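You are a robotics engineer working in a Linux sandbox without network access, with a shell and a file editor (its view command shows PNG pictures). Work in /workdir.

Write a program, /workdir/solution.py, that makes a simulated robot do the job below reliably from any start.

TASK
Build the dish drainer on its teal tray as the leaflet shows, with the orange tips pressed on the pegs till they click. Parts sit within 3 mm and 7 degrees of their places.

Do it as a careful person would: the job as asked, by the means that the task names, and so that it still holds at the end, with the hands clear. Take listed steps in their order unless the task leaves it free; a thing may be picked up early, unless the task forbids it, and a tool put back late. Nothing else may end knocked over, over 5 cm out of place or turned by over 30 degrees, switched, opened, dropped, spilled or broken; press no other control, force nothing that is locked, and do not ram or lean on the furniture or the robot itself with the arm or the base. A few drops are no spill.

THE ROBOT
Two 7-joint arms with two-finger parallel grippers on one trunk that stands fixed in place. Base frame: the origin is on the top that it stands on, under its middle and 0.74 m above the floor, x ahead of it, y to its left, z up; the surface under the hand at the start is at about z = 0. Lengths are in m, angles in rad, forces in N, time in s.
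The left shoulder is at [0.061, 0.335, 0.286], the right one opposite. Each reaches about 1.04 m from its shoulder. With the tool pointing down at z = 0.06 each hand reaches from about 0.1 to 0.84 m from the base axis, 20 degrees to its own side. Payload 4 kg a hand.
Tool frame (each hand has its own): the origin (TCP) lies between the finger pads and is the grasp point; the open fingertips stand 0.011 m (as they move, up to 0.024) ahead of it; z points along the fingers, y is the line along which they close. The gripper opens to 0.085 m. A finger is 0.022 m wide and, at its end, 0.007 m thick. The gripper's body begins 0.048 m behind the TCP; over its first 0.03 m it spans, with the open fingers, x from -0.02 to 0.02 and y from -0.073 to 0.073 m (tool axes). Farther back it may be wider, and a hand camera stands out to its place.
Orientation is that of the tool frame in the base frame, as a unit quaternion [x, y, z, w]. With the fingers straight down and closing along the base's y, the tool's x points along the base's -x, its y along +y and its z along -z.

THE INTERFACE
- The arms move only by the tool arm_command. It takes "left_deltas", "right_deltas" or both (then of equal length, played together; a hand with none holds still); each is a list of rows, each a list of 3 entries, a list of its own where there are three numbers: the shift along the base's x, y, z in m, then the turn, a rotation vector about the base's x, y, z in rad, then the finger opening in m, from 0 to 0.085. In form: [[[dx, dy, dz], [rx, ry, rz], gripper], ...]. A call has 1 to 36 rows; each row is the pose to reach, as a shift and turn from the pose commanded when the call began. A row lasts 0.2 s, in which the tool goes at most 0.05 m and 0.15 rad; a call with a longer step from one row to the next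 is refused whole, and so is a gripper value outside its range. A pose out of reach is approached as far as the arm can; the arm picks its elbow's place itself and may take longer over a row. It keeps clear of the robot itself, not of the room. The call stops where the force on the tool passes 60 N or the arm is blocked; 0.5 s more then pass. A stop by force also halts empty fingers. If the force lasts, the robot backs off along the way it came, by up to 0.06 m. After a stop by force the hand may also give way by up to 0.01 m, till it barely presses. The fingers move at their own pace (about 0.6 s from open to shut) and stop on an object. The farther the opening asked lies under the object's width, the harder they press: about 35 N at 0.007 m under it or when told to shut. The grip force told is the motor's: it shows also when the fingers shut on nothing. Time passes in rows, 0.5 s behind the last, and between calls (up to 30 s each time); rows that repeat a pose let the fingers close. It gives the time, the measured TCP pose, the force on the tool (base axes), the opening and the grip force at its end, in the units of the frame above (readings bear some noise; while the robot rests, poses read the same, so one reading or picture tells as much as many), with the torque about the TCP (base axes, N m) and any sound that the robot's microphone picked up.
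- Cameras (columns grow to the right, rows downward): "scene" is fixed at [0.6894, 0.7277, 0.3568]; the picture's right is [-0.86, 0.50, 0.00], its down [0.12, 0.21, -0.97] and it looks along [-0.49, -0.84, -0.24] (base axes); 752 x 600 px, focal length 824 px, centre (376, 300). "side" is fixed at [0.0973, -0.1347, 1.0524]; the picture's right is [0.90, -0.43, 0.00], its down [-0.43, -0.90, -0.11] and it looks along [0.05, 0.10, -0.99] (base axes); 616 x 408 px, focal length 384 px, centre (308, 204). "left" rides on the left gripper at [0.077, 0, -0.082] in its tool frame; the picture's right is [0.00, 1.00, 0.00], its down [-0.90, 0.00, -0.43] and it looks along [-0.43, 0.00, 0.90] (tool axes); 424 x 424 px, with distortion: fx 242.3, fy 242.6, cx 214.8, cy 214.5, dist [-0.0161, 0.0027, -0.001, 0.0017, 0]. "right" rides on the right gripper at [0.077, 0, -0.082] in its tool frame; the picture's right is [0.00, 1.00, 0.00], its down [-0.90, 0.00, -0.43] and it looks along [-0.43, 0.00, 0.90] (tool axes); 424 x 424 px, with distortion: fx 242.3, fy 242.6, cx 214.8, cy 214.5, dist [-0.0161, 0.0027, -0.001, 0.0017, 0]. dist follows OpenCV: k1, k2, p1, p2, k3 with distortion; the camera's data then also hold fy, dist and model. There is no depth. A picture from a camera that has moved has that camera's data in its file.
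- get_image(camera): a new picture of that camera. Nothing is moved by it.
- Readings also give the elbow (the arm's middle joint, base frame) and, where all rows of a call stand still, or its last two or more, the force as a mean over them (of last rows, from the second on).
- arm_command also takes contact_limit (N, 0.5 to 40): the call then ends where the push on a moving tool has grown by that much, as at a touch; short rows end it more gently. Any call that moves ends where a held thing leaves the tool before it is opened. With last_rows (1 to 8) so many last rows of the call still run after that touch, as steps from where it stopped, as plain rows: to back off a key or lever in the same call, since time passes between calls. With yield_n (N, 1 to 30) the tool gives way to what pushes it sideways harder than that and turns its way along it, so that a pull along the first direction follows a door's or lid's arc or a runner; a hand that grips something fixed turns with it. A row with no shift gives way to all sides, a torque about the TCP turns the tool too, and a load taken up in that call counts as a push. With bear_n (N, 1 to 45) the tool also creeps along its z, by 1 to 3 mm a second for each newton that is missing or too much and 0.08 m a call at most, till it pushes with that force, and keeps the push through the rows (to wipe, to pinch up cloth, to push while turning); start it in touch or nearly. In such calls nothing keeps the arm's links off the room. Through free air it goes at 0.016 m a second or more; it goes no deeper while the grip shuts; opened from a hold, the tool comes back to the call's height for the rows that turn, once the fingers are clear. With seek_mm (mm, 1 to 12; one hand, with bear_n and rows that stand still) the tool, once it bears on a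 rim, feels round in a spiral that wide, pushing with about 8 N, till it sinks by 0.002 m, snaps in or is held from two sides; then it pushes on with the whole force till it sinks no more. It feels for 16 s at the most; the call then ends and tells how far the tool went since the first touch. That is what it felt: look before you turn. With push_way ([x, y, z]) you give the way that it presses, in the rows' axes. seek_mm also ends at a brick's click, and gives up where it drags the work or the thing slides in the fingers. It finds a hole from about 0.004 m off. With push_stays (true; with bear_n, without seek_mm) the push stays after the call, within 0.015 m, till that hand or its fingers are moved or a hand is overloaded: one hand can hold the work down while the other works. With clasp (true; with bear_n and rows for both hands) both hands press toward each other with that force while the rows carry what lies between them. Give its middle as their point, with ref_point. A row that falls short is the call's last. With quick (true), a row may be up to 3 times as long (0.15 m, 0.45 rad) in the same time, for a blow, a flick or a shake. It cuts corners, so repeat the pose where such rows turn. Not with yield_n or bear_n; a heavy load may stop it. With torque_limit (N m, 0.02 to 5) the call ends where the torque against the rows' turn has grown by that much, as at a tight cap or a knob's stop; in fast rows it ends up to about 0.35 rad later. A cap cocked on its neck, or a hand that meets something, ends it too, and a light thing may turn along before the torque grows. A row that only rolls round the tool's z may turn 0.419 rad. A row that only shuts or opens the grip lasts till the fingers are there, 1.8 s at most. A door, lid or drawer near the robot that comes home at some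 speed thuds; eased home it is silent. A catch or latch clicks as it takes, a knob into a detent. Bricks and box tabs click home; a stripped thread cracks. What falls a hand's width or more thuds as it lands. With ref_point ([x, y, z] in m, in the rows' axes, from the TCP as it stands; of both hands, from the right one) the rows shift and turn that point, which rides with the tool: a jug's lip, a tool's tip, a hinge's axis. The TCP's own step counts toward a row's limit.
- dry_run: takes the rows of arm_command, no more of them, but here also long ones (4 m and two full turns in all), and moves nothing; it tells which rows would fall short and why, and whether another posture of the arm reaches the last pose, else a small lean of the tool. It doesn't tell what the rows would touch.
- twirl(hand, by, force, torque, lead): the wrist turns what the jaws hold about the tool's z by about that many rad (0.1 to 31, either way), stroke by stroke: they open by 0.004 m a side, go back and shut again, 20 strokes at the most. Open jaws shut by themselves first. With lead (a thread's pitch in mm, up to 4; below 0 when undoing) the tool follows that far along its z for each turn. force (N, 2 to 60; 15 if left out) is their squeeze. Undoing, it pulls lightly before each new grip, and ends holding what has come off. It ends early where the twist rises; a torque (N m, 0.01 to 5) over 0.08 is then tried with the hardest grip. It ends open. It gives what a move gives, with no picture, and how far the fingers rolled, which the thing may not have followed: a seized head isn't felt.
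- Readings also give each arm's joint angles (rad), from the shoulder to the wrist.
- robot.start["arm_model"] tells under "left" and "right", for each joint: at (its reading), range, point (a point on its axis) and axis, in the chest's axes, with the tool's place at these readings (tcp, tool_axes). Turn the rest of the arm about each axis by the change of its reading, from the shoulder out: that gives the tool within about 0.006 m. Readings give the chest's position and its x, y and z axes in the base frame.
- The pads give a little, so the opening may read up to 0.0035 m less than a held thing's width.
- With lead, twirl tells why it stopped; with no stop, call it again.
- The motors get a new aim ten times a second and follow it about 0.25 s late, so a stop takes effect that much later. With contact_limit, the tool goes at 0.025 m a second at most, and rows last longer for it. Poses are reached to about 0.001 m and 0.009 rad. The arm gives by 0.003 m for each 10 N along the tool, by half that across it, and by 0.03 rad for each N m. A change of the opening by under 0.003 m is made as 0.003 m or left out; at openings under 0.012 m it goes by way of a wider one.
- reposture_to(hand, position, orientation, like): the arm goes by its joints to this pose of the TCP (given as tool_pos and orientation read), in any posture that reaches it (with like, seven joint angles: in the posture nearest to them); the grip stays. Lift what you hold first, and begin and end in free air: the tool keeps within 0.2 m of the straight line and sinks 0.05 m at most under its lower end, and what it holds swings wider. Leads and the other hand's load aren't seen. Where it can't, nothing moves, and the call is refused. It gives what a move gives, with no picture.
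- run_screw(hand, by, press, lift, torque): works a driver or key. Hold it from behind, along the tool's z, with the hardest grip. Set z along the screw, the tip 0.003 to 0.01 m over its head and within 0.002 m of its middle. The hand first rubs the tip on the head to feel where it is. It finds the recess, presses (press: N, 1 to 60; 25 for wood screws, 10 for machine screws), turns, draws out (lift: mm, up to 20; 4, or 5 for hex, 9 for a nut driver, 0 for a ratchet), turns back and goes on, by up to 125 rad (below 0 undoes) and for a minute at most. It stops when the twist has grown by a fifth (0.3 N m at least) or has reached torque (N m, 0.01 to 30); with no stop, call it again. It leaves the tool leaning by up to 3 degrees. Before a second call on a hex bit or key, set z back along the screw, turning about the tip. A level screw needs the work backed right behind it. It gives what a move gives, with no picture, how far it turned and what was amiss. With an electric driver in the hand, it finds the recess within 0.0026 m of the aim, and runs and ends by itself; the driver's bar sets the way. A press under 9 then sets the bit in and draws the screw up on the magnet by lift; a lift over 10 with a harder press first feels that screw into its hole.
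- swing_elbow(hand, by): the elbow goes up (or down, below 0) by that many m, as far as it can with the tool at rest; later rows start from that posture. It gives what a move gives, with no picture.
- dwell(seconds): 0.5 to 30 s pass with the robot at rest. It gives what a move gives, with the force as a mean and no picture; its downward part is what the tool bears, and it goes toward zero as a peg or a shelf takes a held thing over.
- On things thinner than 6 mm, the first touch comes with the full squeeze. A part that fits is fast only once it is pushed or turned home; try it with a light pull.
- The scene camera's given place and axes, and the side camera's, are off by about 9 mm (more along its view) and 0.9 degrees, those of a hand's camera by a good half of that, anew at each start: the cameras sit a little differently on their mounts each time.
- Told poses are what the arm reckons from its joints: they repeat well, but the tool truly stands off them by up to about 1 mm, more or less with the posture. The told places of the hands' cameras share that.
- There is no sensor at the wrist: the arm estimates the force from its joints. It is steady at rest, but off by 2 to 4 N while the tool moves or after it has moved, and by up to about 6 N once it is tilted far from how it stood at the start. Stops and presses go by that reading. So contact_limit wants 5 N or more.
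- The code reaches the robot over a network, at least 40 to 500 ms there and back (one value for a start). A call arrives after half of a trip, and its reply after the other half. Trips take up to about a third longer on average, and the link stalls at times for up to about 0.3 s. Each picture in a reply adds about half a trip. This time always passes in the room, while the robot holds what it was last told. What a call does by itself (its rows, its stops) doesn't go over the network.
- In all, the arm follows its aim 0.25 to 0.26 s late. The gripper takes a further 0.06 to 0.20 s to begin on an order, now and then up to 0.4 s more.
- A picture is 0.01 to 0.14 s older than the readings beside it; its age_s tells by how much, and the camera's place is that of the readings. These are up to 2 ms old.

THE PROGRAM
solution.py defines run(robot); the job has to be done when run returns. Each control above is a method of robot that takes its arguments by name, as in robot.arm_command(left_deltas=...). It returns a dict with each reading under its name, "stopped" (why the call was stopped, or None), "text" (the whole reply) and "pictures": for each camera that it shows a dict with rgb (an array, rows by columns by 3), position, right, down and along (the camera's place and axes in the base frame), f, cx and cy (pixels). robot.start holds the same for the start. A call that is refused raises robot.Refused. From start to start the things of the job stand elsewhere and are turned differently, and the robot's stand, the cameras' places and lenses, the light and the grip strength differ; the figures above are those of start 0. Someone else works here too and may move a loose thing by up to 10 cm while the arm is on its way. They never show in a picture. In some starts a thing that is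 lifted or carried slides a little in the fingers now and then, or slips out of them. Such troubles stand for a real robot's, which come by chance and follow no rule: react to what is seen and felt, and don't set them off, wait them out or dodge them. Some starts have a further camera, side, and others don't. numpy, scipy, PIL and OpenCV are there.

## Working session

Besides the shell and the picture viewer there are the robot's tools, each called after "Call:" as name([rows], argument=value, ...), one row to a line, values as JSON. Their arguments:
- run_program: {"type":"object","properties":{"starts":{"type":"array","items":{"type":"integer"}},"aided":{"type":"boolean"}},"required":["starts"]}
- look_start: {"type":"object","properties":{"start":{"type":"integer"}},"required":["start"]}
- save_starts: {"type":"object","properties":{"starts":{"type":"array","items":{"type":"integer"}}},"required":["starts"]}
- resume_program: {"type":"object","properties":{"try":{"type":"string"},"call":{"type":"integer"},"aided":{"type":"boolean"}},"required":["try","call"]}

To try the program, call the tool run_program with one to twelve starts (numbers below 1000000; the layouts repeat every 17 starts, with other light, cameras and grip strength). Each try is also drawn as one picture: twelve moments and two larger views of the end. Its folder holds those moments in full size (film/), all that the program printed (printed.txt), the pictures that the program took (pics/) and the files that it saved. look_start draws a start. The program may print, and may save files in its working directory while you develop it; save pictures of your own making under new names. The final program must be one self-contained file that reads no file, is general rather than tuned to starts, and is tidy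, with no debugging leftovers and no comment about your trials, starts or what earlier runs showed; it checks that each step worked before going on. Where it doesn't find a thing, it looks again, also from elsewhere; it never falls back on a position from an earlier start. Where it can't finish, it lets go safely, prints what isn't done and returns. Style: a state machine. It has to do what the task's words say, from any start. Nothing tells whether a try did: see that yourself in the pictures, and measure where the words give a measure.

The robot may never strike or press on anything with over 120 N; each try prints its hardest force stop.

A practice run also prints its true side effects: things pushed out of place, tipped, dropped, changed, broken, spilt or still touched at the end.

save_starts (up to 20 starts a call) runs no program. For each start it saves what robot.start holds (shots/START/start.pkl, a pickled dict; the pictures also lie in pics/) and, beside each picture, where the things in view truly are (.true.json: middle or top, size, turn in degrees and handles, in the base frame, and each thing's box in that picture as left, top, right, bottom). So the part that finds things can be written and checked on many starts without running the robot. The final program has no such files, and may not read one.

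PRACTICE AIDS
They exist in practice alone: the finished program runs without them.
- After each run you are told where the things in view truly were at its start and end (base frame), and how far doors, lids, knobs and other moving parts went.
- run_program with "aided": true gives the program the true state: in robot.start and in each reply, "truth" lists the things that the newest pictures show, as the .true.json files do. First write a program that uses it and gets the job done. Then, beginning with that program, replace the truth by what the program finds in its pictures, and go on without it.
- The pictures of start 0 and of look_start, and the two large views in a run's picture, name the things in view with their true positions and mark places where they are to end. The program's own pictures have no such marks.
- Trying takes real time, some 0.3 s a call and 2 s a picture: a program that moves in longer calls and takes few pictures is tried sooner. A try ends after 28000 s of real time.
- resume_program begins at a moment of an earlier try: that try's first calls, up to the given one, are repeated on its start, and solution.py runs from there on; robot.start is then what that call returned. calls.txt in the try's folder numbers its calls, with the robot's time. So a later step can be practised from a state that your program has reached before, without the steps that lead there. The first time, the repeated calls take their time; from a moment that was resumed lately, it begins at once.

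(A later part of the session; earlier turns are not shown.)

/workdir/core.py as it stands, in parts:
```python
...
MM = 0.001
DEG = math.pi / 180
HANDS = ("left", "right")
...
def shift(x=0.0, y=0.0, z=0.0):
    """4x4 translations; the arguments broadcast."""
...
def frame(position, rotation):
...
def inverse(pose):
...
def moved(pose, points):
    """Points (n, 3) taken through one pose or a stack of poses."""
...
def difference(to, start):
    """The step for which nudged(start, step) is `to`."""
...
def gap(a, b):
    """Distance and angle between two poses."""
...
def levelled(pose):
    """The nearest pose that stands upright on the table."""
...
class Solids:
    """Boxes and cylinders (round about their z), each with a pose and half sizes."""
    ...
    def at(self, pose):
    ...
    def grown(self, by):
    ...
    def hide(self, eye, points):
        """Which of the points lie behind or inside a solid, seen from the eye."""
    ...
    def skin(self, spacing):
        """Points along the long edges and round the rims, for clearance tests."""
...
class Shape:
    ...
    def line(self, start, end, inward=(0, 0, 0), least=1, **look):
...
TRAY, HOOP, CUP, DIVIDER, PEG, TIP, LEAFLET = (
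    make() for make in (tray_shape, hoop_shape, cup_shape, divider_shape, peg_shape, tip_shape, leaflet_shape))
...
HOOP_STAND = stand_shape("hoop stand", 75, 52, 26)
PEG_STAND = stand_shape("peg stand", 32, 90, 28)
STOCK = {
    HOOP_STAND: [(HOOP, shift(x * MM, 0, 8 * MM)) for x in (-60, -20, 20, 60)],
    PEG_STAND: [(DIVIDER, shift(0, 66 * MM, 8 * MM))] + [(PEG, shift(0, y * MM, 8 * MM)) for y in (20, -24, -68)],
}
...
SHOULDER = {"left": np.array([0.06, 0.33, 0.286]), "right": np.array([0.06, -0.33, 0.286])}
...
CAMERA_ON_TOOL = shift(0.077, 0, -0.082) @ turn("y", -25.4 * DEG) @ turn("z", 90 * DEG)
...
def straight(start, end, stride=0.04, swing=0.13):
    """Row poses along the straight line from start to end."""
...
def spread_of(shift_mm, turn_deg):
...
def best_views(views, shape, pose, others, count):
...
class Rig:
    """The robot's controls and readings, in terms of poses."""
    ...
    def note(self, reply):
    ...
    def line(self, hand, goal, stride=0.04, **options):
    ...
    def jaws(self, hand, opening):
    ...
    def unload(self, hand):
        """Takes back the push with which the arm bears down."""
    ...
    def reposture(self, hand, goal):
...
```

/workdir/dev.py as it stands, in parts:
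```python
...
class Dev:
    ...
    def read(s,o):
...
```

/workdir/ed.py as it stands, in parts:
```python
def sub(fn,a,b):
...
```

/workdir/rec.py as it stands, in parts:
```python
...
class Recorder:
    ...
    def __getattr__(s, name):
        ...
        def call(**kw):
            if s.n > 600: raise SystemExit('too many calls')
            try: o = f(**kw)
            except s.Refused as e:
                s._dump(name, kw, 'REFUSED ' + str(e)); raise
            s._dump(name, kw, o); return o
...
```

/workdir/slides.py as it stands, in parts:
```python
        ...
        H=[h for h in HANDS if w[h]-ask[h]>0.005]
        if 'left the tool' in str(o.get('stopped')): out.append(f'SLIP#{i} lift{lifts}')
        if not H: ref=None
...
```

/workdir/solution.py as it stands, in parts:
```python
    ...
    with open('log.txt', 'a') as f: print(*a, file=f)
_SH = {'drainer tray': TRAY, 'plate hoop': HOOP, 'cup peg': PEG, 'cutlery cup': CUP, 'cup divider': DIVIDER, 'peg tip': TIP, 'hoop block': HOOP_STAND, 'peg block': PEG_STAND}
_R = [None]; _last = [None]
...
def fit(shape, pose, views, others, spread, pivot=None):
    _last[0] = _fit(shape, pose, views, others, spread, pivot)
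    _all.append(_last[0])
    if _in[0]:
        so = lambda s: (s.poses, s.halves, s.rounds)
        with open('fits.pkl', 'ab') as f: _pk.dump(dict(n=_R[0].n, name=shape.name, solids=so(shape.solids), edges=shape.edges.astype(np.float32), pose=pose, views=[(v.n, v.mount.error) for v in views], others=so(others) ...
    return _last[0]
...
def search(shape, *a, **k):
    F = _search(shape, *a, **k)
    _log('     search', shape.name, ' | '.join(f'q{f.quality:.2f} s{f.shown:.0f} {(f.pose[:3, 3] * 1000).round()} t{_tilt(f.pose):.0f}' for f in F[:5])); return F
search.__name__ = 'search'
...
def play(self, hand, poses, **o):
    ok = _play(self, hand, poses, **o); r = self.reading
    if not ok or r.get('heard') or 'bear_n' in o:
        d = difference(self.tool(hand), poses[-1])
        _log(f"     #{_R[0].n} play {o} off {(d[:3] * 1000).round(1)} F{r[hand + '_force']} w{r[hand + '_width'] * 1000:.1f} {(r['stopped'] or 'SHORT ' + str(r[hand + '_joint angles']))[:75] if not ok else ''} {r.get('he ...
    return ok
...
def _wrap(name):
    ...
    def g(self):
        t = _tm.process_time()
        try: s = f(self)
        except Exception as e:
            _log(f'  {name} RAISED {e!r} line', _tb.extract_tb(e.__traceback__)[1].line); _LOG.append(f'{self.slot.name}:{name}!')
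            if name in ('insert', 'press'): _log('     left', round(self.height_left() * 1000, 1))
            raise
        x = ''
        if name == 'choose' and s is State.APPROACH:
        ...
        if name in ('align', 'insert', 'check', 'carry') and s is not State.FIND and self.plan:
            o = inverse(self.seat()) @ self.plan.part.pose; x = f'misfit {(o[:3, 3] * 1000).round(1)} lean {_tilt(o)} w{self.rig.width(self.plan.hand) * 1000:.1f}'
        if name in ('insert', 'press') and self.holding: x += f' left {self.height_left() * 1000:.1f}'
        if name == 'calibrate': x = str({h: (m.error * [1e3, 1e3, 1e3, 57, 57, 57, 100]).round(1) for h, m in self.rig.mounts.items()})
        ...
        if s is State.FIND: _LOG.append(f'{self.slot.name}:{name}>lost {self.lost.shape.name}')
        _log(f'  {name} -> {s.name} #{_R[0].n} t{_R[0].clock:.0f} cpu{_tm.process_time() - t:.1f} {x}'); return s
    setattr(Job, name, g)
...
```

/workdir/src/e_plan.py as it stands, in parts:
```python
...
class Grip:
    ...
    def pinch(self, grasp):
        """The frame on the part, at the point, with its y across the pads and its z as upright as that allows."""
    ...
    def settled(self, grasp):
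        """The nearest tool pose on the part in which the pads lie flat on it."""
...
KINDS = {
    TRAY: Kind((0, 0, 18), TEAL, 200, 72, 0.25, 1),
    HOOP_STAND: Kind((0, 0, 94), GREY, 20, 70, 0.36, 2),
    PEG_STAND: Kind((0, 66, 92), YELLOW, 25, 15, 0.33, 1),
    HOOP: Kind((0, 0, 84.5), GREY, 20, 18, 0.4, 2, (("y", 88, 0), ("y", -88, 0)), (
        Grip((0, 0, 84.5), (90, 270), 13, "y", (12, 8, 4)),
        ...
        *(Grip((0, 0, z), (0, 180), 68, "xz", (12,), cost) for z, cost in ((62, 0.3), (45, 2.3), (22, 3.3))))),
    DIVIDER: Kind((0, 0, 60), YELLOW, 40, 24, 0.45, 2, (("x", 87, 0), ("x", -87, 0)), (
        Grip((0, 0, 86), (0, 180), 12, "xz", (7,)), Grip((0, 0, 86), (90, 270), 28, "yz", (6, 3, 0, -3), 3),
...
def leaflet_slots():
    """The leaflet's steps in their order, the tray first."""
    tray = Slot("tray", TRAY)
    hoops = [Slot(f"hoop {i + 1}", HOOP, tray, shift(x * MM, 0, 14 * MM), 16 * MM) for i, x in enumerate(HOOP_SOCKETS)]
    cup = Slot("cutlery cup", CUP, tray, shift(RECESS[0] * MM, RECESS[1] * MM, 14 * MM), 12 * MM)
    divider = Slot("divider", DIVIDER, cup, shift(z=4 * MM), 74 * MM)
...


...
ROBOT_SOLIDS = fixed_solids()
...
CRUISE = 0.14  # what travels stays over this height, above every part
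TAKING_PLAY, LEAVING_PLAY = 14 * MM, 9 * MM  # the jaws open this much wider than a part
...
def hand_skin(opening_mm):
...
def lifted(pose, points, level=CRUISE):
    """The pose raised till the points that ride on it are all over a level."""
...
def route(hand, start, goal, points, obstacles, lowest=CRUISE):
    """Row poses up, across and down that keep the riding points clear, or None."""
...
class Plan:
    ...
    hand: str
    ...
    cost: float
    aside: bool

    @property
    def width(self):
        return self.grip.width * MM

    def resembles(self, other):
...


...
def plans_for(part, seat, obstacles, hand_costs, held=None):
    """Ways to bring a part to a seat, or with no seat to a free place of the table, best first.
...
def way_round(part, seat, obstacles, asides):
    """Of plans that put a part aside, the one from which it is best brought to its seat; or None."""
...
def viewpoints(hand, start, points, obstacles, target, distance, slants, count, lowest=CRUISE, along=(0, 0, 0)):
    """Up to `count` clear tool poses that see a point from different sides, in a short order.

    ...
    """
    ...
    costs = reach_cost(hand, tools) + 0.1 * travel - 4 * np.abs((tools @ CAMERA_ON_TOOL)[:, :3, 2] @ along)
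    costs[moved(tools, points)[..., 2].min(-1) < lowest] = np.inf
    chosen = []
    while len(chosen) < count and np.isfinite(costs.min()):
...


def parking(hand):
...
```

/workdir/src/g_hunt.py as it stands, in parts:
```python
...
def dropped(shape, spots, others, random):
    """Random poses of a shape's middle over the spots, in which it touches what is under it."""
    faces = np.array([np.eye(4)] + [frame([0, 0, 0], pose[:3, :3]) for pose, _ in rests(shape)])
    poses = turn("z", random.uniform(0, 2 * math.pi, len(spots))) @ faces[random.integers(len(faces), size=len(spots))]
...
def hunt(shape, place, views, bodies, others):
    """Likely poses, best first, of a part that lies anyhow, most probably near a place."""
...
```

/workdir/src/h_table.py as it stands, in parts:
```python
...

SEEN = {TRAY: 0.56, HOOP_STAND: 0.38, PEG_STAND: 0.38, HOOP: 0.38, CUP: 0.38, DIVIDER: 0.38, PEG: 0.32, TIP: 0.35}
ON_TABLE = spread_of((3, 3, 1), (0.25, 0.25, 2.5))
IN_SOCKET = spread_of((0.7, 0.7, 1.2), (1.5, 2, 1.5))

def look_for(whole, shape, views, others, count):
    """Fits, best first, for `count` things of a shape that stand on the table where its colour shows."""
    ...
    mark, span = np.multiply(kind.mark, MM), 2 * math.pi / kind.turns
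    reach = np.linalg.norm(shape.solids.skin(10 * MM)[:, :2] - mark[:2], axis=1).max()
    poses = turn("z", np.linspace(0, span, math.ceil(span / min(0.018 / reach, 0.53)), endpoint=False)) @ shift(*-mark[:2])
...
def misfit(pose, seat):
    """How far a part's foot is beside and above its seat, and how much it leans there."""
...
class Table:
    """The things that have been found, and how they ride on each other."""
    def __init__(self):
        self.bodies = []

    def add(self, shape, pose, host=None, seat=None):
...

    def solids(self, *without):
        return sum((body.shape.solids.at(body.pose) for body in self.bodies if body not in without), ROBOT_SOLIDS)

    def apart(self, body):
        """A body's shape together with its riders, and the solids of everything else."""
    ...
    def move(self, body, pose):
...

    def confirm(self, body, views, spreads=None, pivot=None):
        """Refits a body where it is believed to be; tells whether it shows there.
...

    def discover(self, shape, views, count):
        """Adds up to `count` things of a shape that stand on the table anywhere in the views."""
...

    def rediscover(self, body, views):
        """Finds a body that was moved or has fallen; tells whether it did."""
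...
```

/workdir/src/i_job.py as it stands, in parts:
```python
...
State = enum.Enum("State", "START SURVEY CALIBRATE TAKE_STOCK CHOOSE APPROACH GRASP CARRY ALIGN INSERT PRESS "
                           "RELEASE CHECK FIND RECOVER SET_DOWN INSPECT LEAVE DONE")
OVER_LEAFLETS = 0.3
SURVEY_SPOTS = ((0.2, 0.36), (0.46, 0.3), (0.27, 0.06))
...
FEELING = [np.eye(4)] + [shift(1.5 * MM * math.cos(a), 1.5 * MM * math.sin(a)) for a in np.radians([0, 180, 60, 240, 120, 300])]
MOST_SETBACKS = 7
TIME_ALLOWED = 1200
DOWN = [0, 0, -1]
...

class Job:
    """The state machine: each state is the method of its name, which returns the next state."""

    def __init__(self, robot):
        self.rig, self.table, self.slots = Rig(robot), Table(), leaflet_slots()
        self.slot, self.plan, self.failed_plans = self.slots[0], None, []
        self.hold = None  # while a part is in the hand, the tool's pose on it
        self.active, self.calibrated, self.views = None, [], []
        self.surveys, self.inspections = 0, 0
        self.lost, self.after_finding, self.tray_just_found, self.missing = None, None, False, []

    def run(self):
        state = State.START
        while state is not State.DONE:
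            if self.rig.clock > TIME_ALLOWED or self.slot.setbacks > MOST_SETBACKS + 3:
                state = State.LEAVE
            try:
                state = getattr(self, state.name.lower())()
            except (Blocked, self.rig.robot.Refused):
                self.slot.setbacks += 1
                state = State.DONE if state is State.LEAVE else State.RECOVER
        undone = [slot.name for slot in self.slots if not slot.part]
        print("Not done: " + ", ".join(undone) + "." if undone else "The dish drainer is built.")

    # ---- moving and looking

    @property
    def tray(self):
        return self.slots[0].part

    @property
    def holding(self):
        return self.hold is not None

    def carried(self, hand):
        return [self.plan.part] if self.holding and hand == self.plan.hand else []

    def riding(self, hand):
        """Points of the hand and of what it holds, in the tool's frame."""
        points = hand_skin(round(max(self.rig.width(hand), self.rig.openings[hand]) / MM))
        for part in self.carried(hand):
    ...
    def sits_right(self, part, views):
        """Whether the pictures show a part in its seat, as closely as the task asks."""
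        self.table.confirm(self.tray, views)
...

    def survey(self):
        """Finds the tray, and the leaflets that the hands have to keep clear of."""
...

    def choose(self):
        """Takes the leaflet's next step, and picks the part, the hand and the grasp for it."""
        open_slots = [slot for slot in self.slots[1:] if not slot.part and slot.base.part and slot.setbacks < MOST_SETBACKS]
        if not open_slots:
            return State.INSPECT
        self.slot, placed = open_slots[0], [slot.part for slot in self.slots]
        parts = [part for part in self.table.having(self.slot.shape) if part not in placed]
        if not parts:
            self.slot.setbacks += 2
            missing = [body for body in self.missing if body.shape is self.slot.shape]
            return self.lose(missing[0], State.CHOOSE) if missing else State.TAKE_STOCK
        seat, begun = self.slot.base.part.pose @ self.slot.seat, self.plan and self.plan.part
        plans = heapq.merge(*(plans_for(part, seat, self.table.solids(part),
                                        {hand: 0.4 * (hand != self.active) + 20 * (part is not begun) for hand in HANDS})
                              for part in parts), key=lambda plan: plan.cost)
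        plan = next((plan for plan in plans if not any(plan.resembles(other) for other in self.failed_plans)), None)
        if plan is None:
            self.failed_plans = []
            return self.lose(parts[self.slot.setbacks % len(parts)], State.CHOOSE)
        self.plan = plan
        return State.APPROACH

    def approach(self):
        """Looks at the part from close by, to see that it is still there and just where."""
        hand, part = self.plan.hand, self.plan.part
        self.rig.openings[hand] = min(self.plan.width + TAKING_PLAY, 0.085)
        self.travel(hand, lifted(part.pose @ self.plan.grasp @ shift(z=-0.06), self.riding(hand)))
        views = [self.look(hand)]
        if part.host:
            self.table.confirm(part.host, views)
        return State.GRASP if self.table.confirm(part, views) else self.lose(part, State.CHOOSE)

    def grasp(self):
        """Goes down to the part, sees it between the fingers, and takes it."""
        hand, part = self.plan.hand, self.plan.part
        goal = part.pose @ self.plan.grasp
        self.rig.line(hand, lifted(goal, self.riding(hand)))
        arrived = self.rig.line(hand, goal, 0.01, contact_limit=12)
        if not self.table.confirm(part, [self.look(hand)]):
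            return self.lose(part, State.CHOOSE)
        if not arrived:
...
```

```bash
cd /workdir; python - <<'E'
from ed import sub
sub('e_plan.py','''    aside: bool

''','''    aside: bool
    jams: int = 0

''')
sub('e_plan.py','''    costs[moved(tools, points)[..., 2].min(-1) < lowest] = np.inf
''','''    costs += 4 * obstacles.hide(np.array(target, float), (tools @ CAMERA_ON_TOOL)[:, :3, 3])
    costs[moved(tools, points)[..., 2].min(-1) < lowest] = np.inf
''')
sub('e_plan.py','(("y", 88, 0), ("y", -88, 0))','(("y", 88, 0), ("y", -88, 0), ("z", 0, 30))')
sub('e_plan.py','(("x", 87, 0), ("x", -87, 0))','(("x", 87, 0), ("x", -87, 0), ("z", 0, 30))')
sub('g_hunt.py','[np.eye(4)] + [frame(','[frame(')
sub('h_table.py','PEG: 0.32','PEG: 0.48')
sub('h_table.py','reach = np.linalg.norm(shape.solids.skin(10 * MM)[:, :2]','reach = np.linalg.norm(shape.skin[:, :2]')
s=open('src/h_table.py').read()
s=s.replace("        self.bodies = []\n","        self.bodies, self.lost = [], []\n")
s=s.replace('''    def solids(self, *without):
        return sum((body.shape.solids.at(body.pose) for body in self.bodies if body not in without), ROBOT_SOLIDS)
''','''    def known(self, *without):
        return [body for body in self.bodies if body not in without and body not in self.lost]

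    def solids(self, *without):
        return sum((body.shape.solids.at(body.pose) for body in self.known(*without)), ROBOT_SOLIDS)
''')
a=s.index('    def confirm('); b=s.index('    def discover(')
s=s[:a]+'''    def confirm(self, body, views):
        """Refits a body where it is believed to be; tells whether it shows there."""
        if body.host:
            expected, spread, pivot = body.host.pose @ body.seat, IN_SOCKET * (2 if body.host.shape in STOCK else 1), None
        elif body.shape in (TRAY, *STOCK):
            expected, spread, pivot = levelled(body.pose), ON_TABLE, None
        else:
            expected, spread, pivot = body.pose, LOOSE, shift(*moved(body.pose, body.shape.middle[None])[0])
        whole, others = self.apart(body)
        found = fit(whole, expected, views, others, spread, pivot)
        shows = found.quality > SEEN[body.shape]
        if shows:
            self.move(body, found.pose)
        return shows

'''+s[b:]
s=s.replace("IN_SOCKET = ","LOOSE = spread_of((3, 3, 1), (0.7, 0.7, 2.5))\nIN_SOCKET = ")
a=s.index('    def rediscover(')
s=s[:a]+'''    def rediscover(self, body, views, seats=()):
        """Finds a body that was moved or has fallen, maybe into one of the seats; tells whether it did."""
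        shape, (whole, others) = body.shape, self.apart(body)
        if shape in (TRAY, *STOCK):
            fits = look_for(whole, shape, views, others, 1)
        else:
            fits = [fit(whole, pose, best_views(views, shape, pose, others, 4), others, spread_of(2.5, 3), pose @ shift(*shape.middle))
                    for pose in (*hunt(shape, body.pose[:3, 3], views, self.known(body), others), *seats)]
        fits = [found for found in fits if found.quality > max(KINDS[shape].sure, SEEN[shape] - 0.05)
                and moved(found.pose, shape.skin)[:, 2].min() > -5 * MM]
        if fits:
            body.host = None
            self.move(body, max(fits, key=lambda found: found.evidence).pose)
        return bool(fits)
'''
open('src/h_table.py','w').write(s)

s=open('src/i_job.py').read()
a=s.index('class Job:')
s=s[:a]+'''class Job:
    """The state machine: each state is the method of its name, which returns the next state."""

    def __init__(self, robot):
        self.rig, self.table, self.slots = Rig(robot), Table(), leaflet_slots()
        self.slot, self.plan, self.failed_plans = self.slots[0], None, []
        self.hold = None  # while a part is in the hand, the tool's pose on it
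        self.out = []  # the hands that aren't parked
        self.calibrated, self.views = [], []
        self.surveys, self.inspections, self.tray_just_found = 0, 0, False

    def run(self):
        state = State.START
        while state is not State.DONE:
            if self.rig.clock > TIME_ALLOWED or self.slot.setbacks > MOST_SETBACKS + 3:
                state = State.LEAVE
            try:
                state = getattr(self, state.name.lower())()
            except (Blocked, self.rig.robot.Refused):
                self.slot.setbacks += 1
                state = State.DONE if state is State.LEAVE else State.RECOVER
        undone = [slot.name for slot in self.slots if not slot.part]
        print("Not done: " + ", ".join(undone) + "." if undone else "The dish drainer is built.")

    # ---- moving and looking

    @property
    def tray(self):
        return self.slots[0].part

    @property
    def holding(self):
        return self.hold is not None

    def carried(self, hand):
        return [self.plan.part] if self.holding and hand == self.plan.hand else []

    def riding(self, hand):
        """Points of the hand and of what it holds, in the tool's frame."""
        points = hand_skin(round(max(self.rig.width(hand), self.rig.openings[hand]) / MM))
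        for part in self.carried(hand):
            points = np.r_[points, moved(inverse(self.plan.grasp), part.shape.skin)]
        return points

    def other_arm(self, hand):
        return sum((self.rig.arm(other) for other in self.out if other != hand), Solids())

    def obstacles(self, hand):
        return self.table.solids(*self.carried(hand)) + self.other_arm(hand)

    def travel(self, hand, goal, lowest=CRUISE):
        if hand not in self.out:
            self.out.append(hand)
        rows = route(hand, self.rig.tool(hand), goal, self.riding(hand), self.obstacles(hand), lowest)
        if rows is None or not self.rig.play(hand, rows + [goal]):
            raise Blocked

    def park_all(self, but=None):
        for hand in self.out[::-1]:
            if hand != but:
                self.travel(hand, parking(hand), CRUISE if self.calibrated else OVER_LEAFLETS)
                self.rig.reposture(hand, parking(hand))
                self.out.remove(hand)

    def rise(self, hand, level=CRUISE):
        self.rig.line(hand, lifted(self.rig.tool(hand), self.riding(hand), level), 0.02)

    def look(self, hand):
        for part in self.carried(hand):
            part.pose = self.rig.tool(hand) @ inverse(self.plan.grasp)
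        view = self.rig.look(hand)
        view.hand += self.other_arm(hand)
        return view

    def look_round(self, hand, target, distance, slants, count, lowest=CRUISE):
        """Pictures of a point from several sides."""
        self.park_all(but=hand)
        views = []
        for tool in viewpoints(hand, self.rig.tool(hand), self.riding(hand), self.obstacles(hand), target, distance, slants, count, lowest):
            self.travel(hand, tool, lowest - 0.01)
            views.append(self.look(hand))
            for part in self.carried(hand):
                views[-1].hand += part.shape.solids.at(part.pose)
        return views

    def overview(self, hands):
        """Pictures of the whole table from high up, from other places each time."""
        scatter, views = np.random.default_rng(self.surveys).uniform(-0.06, 0.06, 2) * (self.surveys > 0), []
        self.surveys += 1
        lowest = CRUISE if self.calibrated else OVER_LEAFLETS + 0.01
        for hand in sorted(hands, key=lambda hand: hand not in self.out):
            for x, y in SURVEY_SPOTS + scatter:
                views += self.look_round(hand, (x, y if hand == "left" else -y, 0), 0.48, (0, 10, 20), 1, lowest)
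        return views

    def close_views(self, body):
        place = np.r_[moved(body.pose, body.shape.middle[None])[0, :2], 0.03]
        hand = self.plan.hand if self.holding else self.nearest_hand(place)
        self.back_off()
        if not self.holding:
            self.rig.openings[hand] = 0.085
        return self.look_round(hand, place, 0.39 if self.holding else 0.29, (10, 22, 34), 4)

    def back_off(self):
        for hand in self.out:
            self.rise(hand)

    def nearest_hand(self, place):
        return min(HANDS, key=lambda hand: np.linalg.norm(SHOULDER[hand] - place) - 0.2 * (hand in self.out))

    # ---- the part in work

    def seat(self):
        """The pose that the part is to have."""
        return self.slot.base.part.pose @ self.slot.seat @ self.plan.ending

    def tool_over_seat(self, height):
        """The tool's pose with the part upright, its foot that high over the seat."""
        seat, tray = self.seat(), self.tray.pose
        return frame(seat[:3, 3] + height * seat[:3, 2], (tray @ levelled(inverse(tray) @ seat))[:3, :3]) @ self.plan.grasp

    def height_left(self):
        """How far the held part still is over its seat."""
        return misfit(self.rig.tool(self.plan.hand) @ inverse(self.plan.grasp), self.seat())[1]

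    def still_holding(self):
        if self.holding and abs(self.rig.width(self.plan.hand) - self.plan.width) > 4.5 * MM:
            self.plan.part.pose = self.rig.tool(self.plan.hand) @ inverse(self.plan.grasp)
            self.open_jaws(TAKING_PLAY)
        return self.holding

    def open_jaws(self, play):
        self.rig.jaws(self.plan.hand, min(self.plan.width + play, 0.085))
        self.hold = None

    def held_plans(self, seat):
        plan = self.plan
        return plans_for(plan.part, seat, self.table.solids(plan.part), {plan.hand: 0}, (plan.grasp, plan.grip))

    def put_aside(self):
        """Lowers the held part till it touches a free place of the table, and lets go."""
        self.plan = self.plan if self.plan.aside else next(self.held_plans(None), self.plan)
        hand, part = self.plan.hand, self.plan.part
        self.park_all(but=hand)
        if self.plan.aside:
            self.travel(hand, lifted(self.plan.ending @ self.plan.grasp, self.riding(hand)))
        lowest = moved(self.rig.tool(hand), self.riding(hand))[:, 2].min()
        self.rig.line(hand, shift(z=-lowest - 3 * MM) @ self.rig.tool(hand), 0.005, contact_limit=7)
        part.pose = self.plan.ending if self.plan.aside else self.rig.tool(hand) @ inverse(self.plan.grasp)
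        self.open_jaws(LEAVING_PLAY)
        self.rise(hand)

    def sits_right(self, part, views):
        """Whether the pictures show a part in its seat, as closely as the task asks."""
        self.table.confirm(self.tray, views)
        if not self.table.confirm(part, views):
            return False
        beside, above, lean = misfit(part.pose, part.host.pose @ part.seat)
        return beside < 3 * MM and above < 3 * MM and lean < 7 * DEG

    def lose(self, body):
        self.slot.setbacks += 1
        self.table.lost = [other for other in self.table.lost if other is not body] + [body]
        return State.FIND

    def watch(self):
        """Brings the free hand to where it sees the held part from the side; tells whether it could."""
        hand, part = next(hand for hand in HANDS if hand != self.plan.hand), self.plan.part
        arm = self.other_arm(hand)
        obstacles = self.table.solids(part) + arm + arm.at(shift(z=-self.height_left()))
        target = moved(part.pose, part.shape.middle[None] / 2)[0]
        tools = viewpoints(hand, self.rig.tool(hand), self.riding(hand), obstacles, target, 0.32, (35, 45, 55), 1,
                           along=self.rig.tool(self.plan.hand)[:3, 1])
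        for tool in tools:
            self.travel(hand, tool)
        return bool(tools)

    def held_fit(self, views):
        """The held part's fit, and whether it seems to have slid; one view may be deceived in that."""
        part, grip = self.plan.part, self.plan.grip
        expected = self.rig.tool(self.plan.hand) @ inverse(self.hold)
        firm, slid = (fit(part.shape, expected, views, self.table.solids(part).grown(MM), grip.play(sliding),
                          expected @ grip.pinch(self.hold)) for sliding in (False, True))
        gain = (slid.evidence - firm.evidence) / max(slid.evidence, 1) * (gap(slid.pose, firm.pose)[0] > 1.5 * MM)
        return slid if gain > (0.04 if len(views) > 1 else 0.25) else firm, gain > 0.04

    def sight(self):
        """Measures the held part and its seat; gives the state to go to where that fails.

        In any doubt the other hand comes and adds its view.
        """
        part, base, tool = self.plan.part, self.slot.base.part, self.rig.tool(self.plan.hand)
        if not self.still_holding():
            return self.lose(part)
        views = [self.look(hand) for hand in self.out]
        shown = [self.table.confirm(body, views) for body in dict.fromkeys([self.tray, base])]
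        found, has_slid = self.held_fit(views)
        doubt = has_slid or found.quality < SEEN[part.shape] or not shown[-1] or self.plan.jams or -tool[2, 2] < 0.75
        if doubt and len(self.out) == 1 and self.watch():
            return self.sight()
        if not any(shown) and not self.tray_just_found:
            return self.lose(self.tray)
        if base is not self.tray and not shown[-1]:
            self.slot.base.part = None
            self.lose(base)
            return State.SET_DOWN
        if found.quality < SEEN[part.shape] - 0.1:
            raise Blocked
        part.pose, self.plan.grasp = found.pose, inverse(found.pose) @ tool
        slid, turned = gap(self.plan.grasp, self.hold)
        if slid > 3 * MM or turned > 3 * DEG:
            self.hold = self.plan.grip.settled(self.plan.grasp)
            return self.replan()
        return None

    def replan(self):
        """Sees whether a part that slid in the fingers can still be set in, and turned which way."""
        plans = list(self.held_plans(self.slot.base.part.pose @ self.slot.seat))
        if not plans:
            return State.SET_DOWN
        if any(np.allclose(plan.ending, self.plan.ending) for plan in plans):
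            return None
        self.plan.ending = plans[0].ending
        return State.CARRY

    def best_plan(self, part):
        """The best untried way for a part to its seat: straight there, or by putting it down another way first."""
        seat, obstacles = self.slot.base.part.pose @ self.slot.seat, self.table.solids(part)
        extra = 0 if self.plan and part is self.plan.part else 20

        def untried(goal):
            plans = plans_for(part, goal, obstacles, {hand: extra + 0.4 * (hand not in self.out) for hand in HANDS})
            return (plan for plan in plans if not any(plan.resembles(other) for other in self.failed_plans))

        plans = list(itertools.islice(untried(seat), 1))
        if not part.host and (not plans or plans[0].cost > extra + 5):
            plans.append(way_round(part, seat, obstacles, untried(None)))
        return min(filter(None, plans), key=lambda plan: plan.cost, default=None)

    # ---- the states

    def start(self):
        for hand in HANDS:
            self.rise(hand, OVER_LEAFLETS + 0.05)
        for hand in HANDS:
            self.rig.reposture(hand, parking(hand))
        self.out = []
        return State.SURVEY

'''+s[s.index('    def survey('):s.index('    def choose(')]+'''    def choose(self):
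        """Takes the leaflet's next step, and picks the part, the hand and the grasp for it."""
        open_slots = [slot for slot in self.slots[1:] if not slot.part and slot.base.part and slot.setbacks < MOST_SETBACKS]
        if not open_slots:
            return State.INSPECT
        self.slot = open_slots[0]
        parts = [part for part in self.table.known(*(slot.part for slot in self.slots)) if part.shape is self.slot.shape]
        if not parts:
            self.slot.setbacks += 1
            lost = [body for body in self.table.lost if body.shape is self.slot.shape]
            return self.lose(lost[0]) if lost else State.TAKE_STOCK
        plan = min(filter(None, map(self.best_plan, parts)), key=lambda plan: plan.cost, default=None)
        if plan is None:
            self.failed_plans = []
            return self.lose(parts[self.slot.setbacks % len(parts)])
        self.plan = plan
        return State.APPROACH

    def approach(self):
        """Looks at the part from close by, to see that it is still there and just where."""
        hand, part = self.plan.hand, self.plan.part
        self.park_all(but=hand)
        self.rig.openings[hand] = min(self.plan.width + TAKING_PLAY, 0.085)
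        self.travel(hand, lifted(part.pose @ self.plan.grasp @ shift(z=-0.06), self.riding(hand)))
        views = [self.look(hand)]
        if part.host:
            self.table.confirm(part.host, views)
        return State.GRASP if self.table.confirm(part, views) else self.lose(part)

    def grasp(self):
        """Goes down to the part, sees it between the fingers, and takes it."""
        hand, part = self.plan.hand, self.plan.part
        goal = part.pose @ self.plan.grasp
        self.rig.line(hand, lifted(goal, self.riding(hand)))
        arrived = self.rig.line(hand, goal, 0.01, contact_limit=12)
        if not self.table.confirm(part, [self.look(hand)]):
            return self.lose(part)
        if not arrived:
            raise Blocked
        self.rig.jaws(hand, max(self.plan.width - 10 * MM, 0))
        self.plan.grasp = self.hold = self.plan.grip.settled(inverse(part.pose) @ self.rig.tool(hand))
        if not self.still_holding():
            self.failed_plans.append(self.plan)
            return self.lose(part)
        part.host = None
        self.rig.line(hand, shift(z=0.03) @ self.rig.tool(hand), 0.01)
        return State.CARRY

    def carry(self):
        """Brings the part high over its seat."""
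        hand = self.plan.hand
        if not self.still_holding():
            return self.lose(self.plan.part)
        if self.plan.aside or self.plan.jams >= MOST_JAMS or self.slot.setbacks >= MOST_SETBACKS:
            return State.SET_DOWN
        self.park_all(but=hand)
        self.travel(hand, lifted(self.tool_over_seat(self.slot.depth + 0.03), self.riding(hand)))
        return self.sight() or State.ALIGN

    def align(self):
        """Lowers the part to just over its seat, correcting by the pictures."""
        hand = self.plan.hand
        for clear in np.array([18, 4, 4, 4]) * MM:
            if not self.rig.line(hand, self.tool_over_seat(self.slot.depth + clear), 0.01, contact_limit=10):
                raise Blocked
            trouble = self.sight()
            if trouble:
                return trouble
            if clear < 5 * MM and misfit(self.plan.part.pose, self.seat())[0] < 0.7 * MM:
                break
        return State.INSERT

    def insert(self):
        """Lowers the part into its seat; where it meets the rim instead, it feels for the opening."""
        hand, depth = self.plan.hand, self.slot.depth
        firmly_held = len(self.plan.grip.lines) > 1
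        self.rig.heard.clear()
        for offset in FEELING[:1] if firmly_held else FEELING:
            mouth, inside, home = (offset @ self.tool_over_seat(height) for height in (depth + 3 * MM, depth - 6 * MM, -5 * MM))
            rows = straight(self.rig.tool(hand), mouth, 2 * MM) + straight(mouth, inside, 2 * MM) + straight(inside, home, 4 * MM)
            self.rig.play(hand, rows, contact_limit=7)
            if firmly_held and self.still_holding() and self.height_left() > 3.5 * MM:
                self.rig.play(hand, [self.rig.tool(hand)] * 5, bear_n=10, seek_mm=4, push_way=DOWN)
            if not self.still_holding() or self.height_left() < -4 * MM:
                break
            if self.height_left() < depth - 4 * MM:
                return State.PRESS
        raise Blocked

    def press(self):
        """Presses the part home, a tip till it clicks."""
        hand, part = self.plan.hand, self.plan.part
        for force in (25, 35) if part.shape is TIP else (12,):
            if not self.is_home():
                self.rig.play(hand, [self.rig.tool(hand)] * 5, bear_n=force, push_way=DOWN)
                self.rig.unload(hand)
        if self.still_holding() and self.is_home():
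            views = [self.look(hand) for hand in self.out]
            part.host, part.seat = self.slot.base.part, self.slot.seat @ self.plan.ending
            if self.sits_right(part, views) or part.shape is TIP:
                return State.RELEASE
            part.host = None
        raise Blocked

    def is_home(self):
        if self.plan.part.shape is TIP:
            return "snap" in "".join(self.rig.heard)
        return self.height_left() < 3 * MM

    def release(self):
        hand = self.plan.hand
        self.rig.unload(hand)
        self.open_jaws(LEAVING_PLAY)
        self.rig.line(hand, lifted(shift(z=0.04) @ self.rig.tool(hand), self.riding(hand)), 0.015)
        return State.CHECK

    def check(self):
        """Sees that the part stayed in its seat."""
        part = self.plan.part
        if not self.sits_right(part, [self.look(hand) for hand in self.out]) and not self.sits_right(part, self.close_views(part)):
            return self.lose(part)
        self.slot.part, self.failed_plans, self.tray_just_found = part, [], False
        return State.CHOOSE

    def find(self):
        """Looks for a lost thing round where it was, then all over the table."""
        table, body, views = self.table, self.table.lost[-1], []
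        seats = [slot.base.part.pose @ slot.seat for slot in self.slots[1:] if slot.shape is body.shape and slot.base.part]
        seats += [stand.pose @ seat for stand in table.bodies for shape, seat in STOCK.get(stand.shape, ()) if shape is body.shape]
        for wide in (False, True):
            views += self.overview([self.plan.hand] if self.holding else HANDS) if wide else self.close_views(body)
            host = body.host
            in_place = host and (table.confirm(host, views) or table.rediscover(host, views)) and table.confirm(body, views)
            if in_place or table.rediscover(body, views, seats):
                table.lost.pop()
                self.tray_just_found |= body is self.tray
                break
        if self.tray in table.lost:
            return State.LEAVE
        return State.CARRY if self.holding else State.CHOOSE

    def recover(self):
        """Backs off after a move that failed."""
        had_part, has_part = self.holding, self.still_holding()
        self.back_off()
        if len(self.calibrated) < len(HANDS):
            return State.START
        if has_part:
            self.plan.jams, self.tray_just_found = self.plan.jams + 1, False
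            return State.FIND if self.tray in self.table.lost else State.CARRY
        if had_part:
            self.slot.setbacks -= 1
            return self.lose(self.plan.part)
        if self.plan:
            self.failed_plans.append(self.plan)
        return State.CHOOSE

    def set_down(self):
        """Lets go of a part that can't be set in as it is held."""
        self.put_aside()
        self.slot.setbacks += 1
        return State.CHOOSE

    def inspect(self):
        """Looks at the whole drainer from two sides; what has left its seat is done again."""
        self.inspections += 1
        middle = self.tray.pose[:3, 3] + [0, 0, 0.05]
        views = self.look_round(self.nearest_hand(middle), middle, 0.33, (15, 30), 2)
        for slot in self.slots[1:]:
            part = slot.part
            if part and not self.sits_right(part, views) and not self.sits_right(part, self.close_views(part)):
                self.slot, slot.part = slot, None
                if self.inspections < 3:
                    return self.lose(part)
        return State.LEAVE

    def leave(self):
        if self.still_holding():
            self.put_aside()
        self.park_all()
        return State.DONE


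def run(robot):
    Job(robot).run()
'''
s=s.replace("MOST_SETBACKS = 7\n","MOST_SETBACKS, MOST_JAMS = 8, 4\n").replace("TIME_ALLOWED = 1200","TIME_ALLOWED = 1500")
open('src/i_job.py','w').write(s)
E
cat > log.py <<'E'


# ---- dev logging
import random as _rnd
_LOG = []
def _log(*a):
    with open('log.txt', 'a') as f: print(*a, file=f)
_SH = {'drainer tray': TRAY, 'plate hoop': HOOP, 'cup peg': PEG, 'cutlery cup': CUP, 'cup divider': DIVIDER, 'peg tip': TIP, 'hoop block': HOOP_STAND, 'peg block': PEG_STAND}
_R = [None]; _J = [None]
_fit = fit
_so = lambda s: (s.poses, s.halves, s.rounds)
def fit(shape, pose, views, others, spread, pivot=None):
    f = _fit(shape, pose, views, others, spread, pivot); _all.append(f)
    if _in[0]:
        with open('fits.pkl', 'ab') as o: _pk.dump(dict(n=_R[0].n, name=shape.name, solids=_so(shape.solids), edges=shape.edges.astype(np.float32), pose=pose, views=[(v.n, v.mount.error) for v in views], others=_so(others), spread=spread, pivot=pivot, result=f.pose, q=f.quality), o)
    return f
_in = [False]; _all = []
_look = Rig.look
def look(self, hand):
    v = _look(self, hand); v.n = _R[0].n; v.truth = _R[0].truth; return v
Rig.look = look
def _vs_truth(shape, pose, views):
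    c = [t for v in views for t in v.truth or [] if _SH.get(t['name']) is shape]
    if not c: return ''
    m = moved(pose, shape.middle[None])[0]; t = min(c, key=lambda t: np.linalg.norm(m - t['centre']))
    return f" err {((m - t['centre']) * 1000).round(1)} tt {t['tilt']}"
def _tilt(p): return round(math.degrees(math.acos(min(p[2, 2], 1))), 1)
def _mm(d): return (d[:3] * 1000).round(1)
_confirm = Table.confirm
def confirm(self, body, views):
    before = body.pose; _in[0] = True; ok = _confirm(self, body, views); _in[0] = False; f = _all[-1]; _all.clear(); d = difference(f.pose, before)
    _log(f"     #{_R[0].n} {body.shape.name} {'ok' if ok else 'NO'} v{len(views)} q{f.quality:.2f} s{f.shown:.0f} d{_mm(d)} r{math.degrees(np.linalg.norm(d[3:])):.1f} tilt {_tilt(f.pose)}" + _vs_truth(body.shape, f.pose, views))
    return ok
Table.confirm = confirm
_held = Job.held_fit
def held_fit(self, views):
    _in[0] = True; f, s = _held(self, views); _in[0] = False; a, b = _all[-2:]; _all.clear(); d = difference(f.pose, self.plan.part.pose)
    _log(f"     #{_R[0].n} held {self.plan.part.shape.name} v{len(views)} q{f.quality:.2f} ev {a.evidence:.0f}/{b.evidence:.0f} {'SLID' if f is b else 'doubt' if s else ''} d{_mm(d)} r{math.degrees(np.linalg.norm(d[3:])):.1f} tilt {_tilt(f.pose)}" + _vs_truth(self.plan.part.shape, f.pose, views))
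    if f is b: _LOG.append(f'{self.slot.name}:slid')
    return f, s
Job.held_fit = held_fit
_watch = Job.watch
def watch(self):
    ok = _watch(self); _LOG.append(f"{self.slot.name}:watch{'' if ok else ' NONE'}"); _log('     watch', ok); return ok
Job.watch = watch
_redis = Table.rediscover
def rediscover(self, body, views, seats=()):
    with open('finds.pkl', 'ab') as o: _pk.dump(dict(n=_R[0].n, body=self.bodies.index(body), bodies=[(b.shape.name, b.pose, b in self.lost) for b in self.bodies], seats=list(seats), views=[(v.n, v.mount.error) for v in views]), o)
    _all.clear(); ok = _redis(self, body, views, seats)
    _log(f'     #{_R[0].n} rediscover', body.shape.name, ok, f'v{len(views)}', ' | '.join(f'q{f.quality:.2f} e{f.evidence:.0f} {(moved(f.pose, body.shape.middle[None])[0] * 1000).round()} t{_tilt(f.pose):.0f}' for f in sorted(_all, key=lambda f: -f.evidence)[:3]), _vs_truth(body.shape, body.pose, views)); return ok
Table.rediscover = rediscover
_search = search
def search(shape, *a, **k):
    F = _search(shape, *a, **k)
    _log('     search', shape.name, ' | '.join(f'q{f.quality:.2f} s{f.shown:.0f} {(f.pose[:3, 3] * 1000).round()} t{_tilt(f.pose):.0f}' for f in F[:5])); return F
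_play = Rig.play
def play(self, hand, poses, **o):
    J = _J[0]
    if _DROP[0] and J.holding and hand == J.plan.hand and len(poses) > 5:
        _DROP[0] = False; k = _rnd.randrange(1, len(poses) - 1); steps = poses[:k + 3][-20:]
        if k + 3 > 20: _play(self, hand, poses[:k + 3 - 20])
        kw = self.rows(hand, steps)
        for row in kw[hand + '_deltas'][-3:]: row[2] = min(J.plan.width + 0.006, 0.085)
        self.note(self.robot.arm_command(**kw)); _log(f'     DROPPED at row {k} of {len(poses)}'); self.jaws(hand, self.openings[hand]); return False
    ok = _play(self, hand, poses, **o); r = self.reading
    if 'left the tool' in str(r['stopped']): _LOG.append(f'{J.slot.name}:SLIP')
    if not ok or r.get('heard') or 'bear_n' in o:
        d = difference(self.tool(hand), poses[-1]); why = (r['stopped'] or 'SHORT ' + str(r[hand + '_joint angles'])) if not ok else ''
        _log(f"     #{_R[0].n} play {list(o.values())[:2]} off {_mm(d)} F{r[hand + '_force']} w{r[hand + '_width'] * 1000:.1f} {why[why.find('):') + 2:][:45]} {r.get('heard') or ''}")
    return ok
Rig.play = play
_DROP = [False]; _DROPS = set()
def _wrap(name):
    f = getattr(Job, name)
    def g(self):
        t = _tm.process_time()
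        if name == 'carry' and self.slot.name in _DROPS: _DROPS.discard(self.slot.name); _DROP[0] = True; _LOG.append(f'{self.slot.name}:DROP')
        try: s = f(self)
        except Exception as e:
            _log(f'  {name} RAISED {e!r} line', _tb.extract_tb(e.__traceback__)[-1].name, _tb.extract_tb(e.__traceback__)[-1].lineno); _LOG.append(f'{self.slot.name}:{name}!')
            if name in ('insert', 'press'): _log('     left', round(self.height_left() * 1000, 1))
            raise
        x = ''
        if name == 'choose' and s is State.APPROACH:
            p = self.plan; x = f"==== {self.slot.name} {p.hand} {'ASIDE ' + str(_tilt(p.ending)) if p.aside else ''} lean {math.degrees(math.atan2(-p.grasp[2, 0], -p.grasp[2, 2])):.0f} w{p.grip.width} cost {p.cost % 20:.1f} at {(p.part.pose[:3, 3] * 1000).round()} tilt {_tilt(p.part.pose)}"
        if name in ('align', 'check') and s is not State.FIND and self.slot.base.part:
            o = inverse(self.seat()) @ self.plan.part.pose; x = f'misfit {_mm(o[:3, 3])} lean {_tilt(o)} w{self.rig.width(self.plan.hand) * 1000:.1f}'
        if name in ('insert', 'press') and self.holding: x += f' left {self.height_left() * 1000:.1f}'
        if name == 'calibrate': x = str({h: (m.error * [1e3, 1e3, 1e3, 57, 57, 57, 100]).round(1) for h, m in self.rig.mounts.items()})
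        if s is State.SET_DOWN: _LOG.append(f'{self.slot.name}:set down')
        if s is State.FIND: _LOG.append(f'{self.slot.name}:{name}>lost {self.table.lost[-1].shape.name}')
        _log(f'  {name} -> {s.name} #{_R[0].n} t{_R[0].clock:.0f} cpu{_tm.process_time() - t:.1f} {x}'); return s
    setattr(Job, name, g)
for _s in State:
    if _s is not State.DONE: _wrap(_s.name.lower())
def run(robot):
    np.set_printoptions(suppress=True, linewidth=250)
    _R[0] = Recorder(robot); _J[0] = Job(_R[0]); _rnd.seed(int(np.asarray(robot.start['pictures']['scene']['rgb']).sum()))
    for group in _DROP_GROUPS: _DROPS.add(_rnd.choice([s.name for s in _J[0].slots if any(g in s.name for g in group.split('|'))]))
    try: _J[0].run()
    finally:
        out = []; last = None
        for e in _LOG:
            slot, what = e.split(':'); out.append(what if slot == last else f'[{slot}] {what}'); last = slot
        print(f't{_R[0].clock:.0f} ' + ', '.join(out)[:700])
E
cat > mk.sh <<'E'
cd /workdir; cat src/*.py > core.py; cat core.py rec.py log.py > solution.py; echo "_DROP_GROUPS = '$*'.split()" >> solution.py; python -m pyflakes core.py 2>/dev/null; python -c "import solution"
E
sed -i 's/s.n > 600/s.n > 800/' rec.py; sh mk.sh; python replay.py 013_start6 60; tail -12 runs/rp/log.txt | cut -c1-200
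```

```text
DIVERGED at 58 get_image arm_command
t159 
  approach -> GRASP #45 t138 cpu0.6 
     #48 hoop ok v1 q0.85 s111 d[ 0.4 -0.3  0.3] r0.2 tilt 0.4 err [0.8 0.1 0.4] tt 0
  grasp -> CARRY #50 t147 cpu0.1 
     #52 tray ok v1 q0.90 s359 d[-0.3 -0.8 -0.6] r0.2 tilt 0.2 err [ 1.  -0.1 -1.4] tt 0
     #52 held hoop v1 q0.77 ev 109/109  d[-1.2 -0.3 -0.1] r0.7 tilt 0.6 err [ 0.2  0.5 -0.6] tt 1
  carry -> ALIGN #52 t150 cpu0.5 
     #54 tray ok v1 q0.87 s317 d[-0.5 -0.8  0.1] r0.2 tilt 0.3 err [ 0.6 -0.9 -1.3] tt 0
     #54 held hoop v1 q0.79 ev 113/113  d[ 0.1  0.1 -0.2] r0.2 tilt 0.1 err [ 0.5 -0.2 -0.3] tt 0
     #56 tray ok v1 q0.87 s291 d[-0.4  0.  -0.2] r0.0 tilt 0.2 err [ 0.1 -0.8 -1.4] tt 0
     #56 held hoop v1 q0.79 ev 113/113  d[-0.2 -0.   0.1] r0.1 tilt 0.1 err [ 0.2  0.5 -0.4] tt 0
  align -> INSERT #56 t157 cpu0.9 misfit [ 0.1 -0.6 19.6] lean 0.2 w12.9
     #57 play [7] off [ 0.  -0.7 24.5] F[0.0, -0.1, -1.3] w12.9 HORT [-0.396, 0.438, -0.972, 2.288, 0.175, 0. 
```

```bash
cd /workdir; ls; wc -l src/*.py; cat mk.sh build.sh
```

```text
b1.py
b2.py
build.sh
cal0.npy
core.py
dev.py
ed.py
exp1.py
exp2.py
fv.py
fv2.py
fv3.py
geo.py
hand.pkl
kin.py
lg.sh
lib.py
log.py
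m_p2.py
m_parts.py
m_tray.py
meas.py
mk.sh
mkhand.py
mont.py
p_tray.pkl
pics
rec.py
replay.py
rp.py
runs
short.sh
shots
slides.py
slips.py
solution.py
src
src_013
start0
summ.py
t1.py
t10.py
t11.py
t12.py
t13.py
t14.py
t15.py
t16.py
t17.py
t2.py
t3.py
t4.py
t5.py
t6.py
t7.py
t7b.py
t8.py
t9.py
th.py
th_cup.pkl
th_divider.pkl
th_hoop.pkl
th_peg.pkl
th_tip.pkl
tr.py
tv.py
v
   88 src/a_geom.py
  250 src/b_kit.py
   95 src/c_arm.py
  310 src/d_vision.py
  316 src/e_plan.py
   72 src/f_rig.py
   93 src/g_hunt.py
  111 src/h_table.py
  485 src/i_job.py
 1820 total
cd /workdir; cat src/*.py > core.py; cat core.py rec.py log.py > solution.py; echo "_DROP_GROUPS = '$*'.split()" >> solution.py; python -m pyflakes core.py 2>/dev/null; python -c "import solution"
cd /workdir; cat src/*.py > core.py
```

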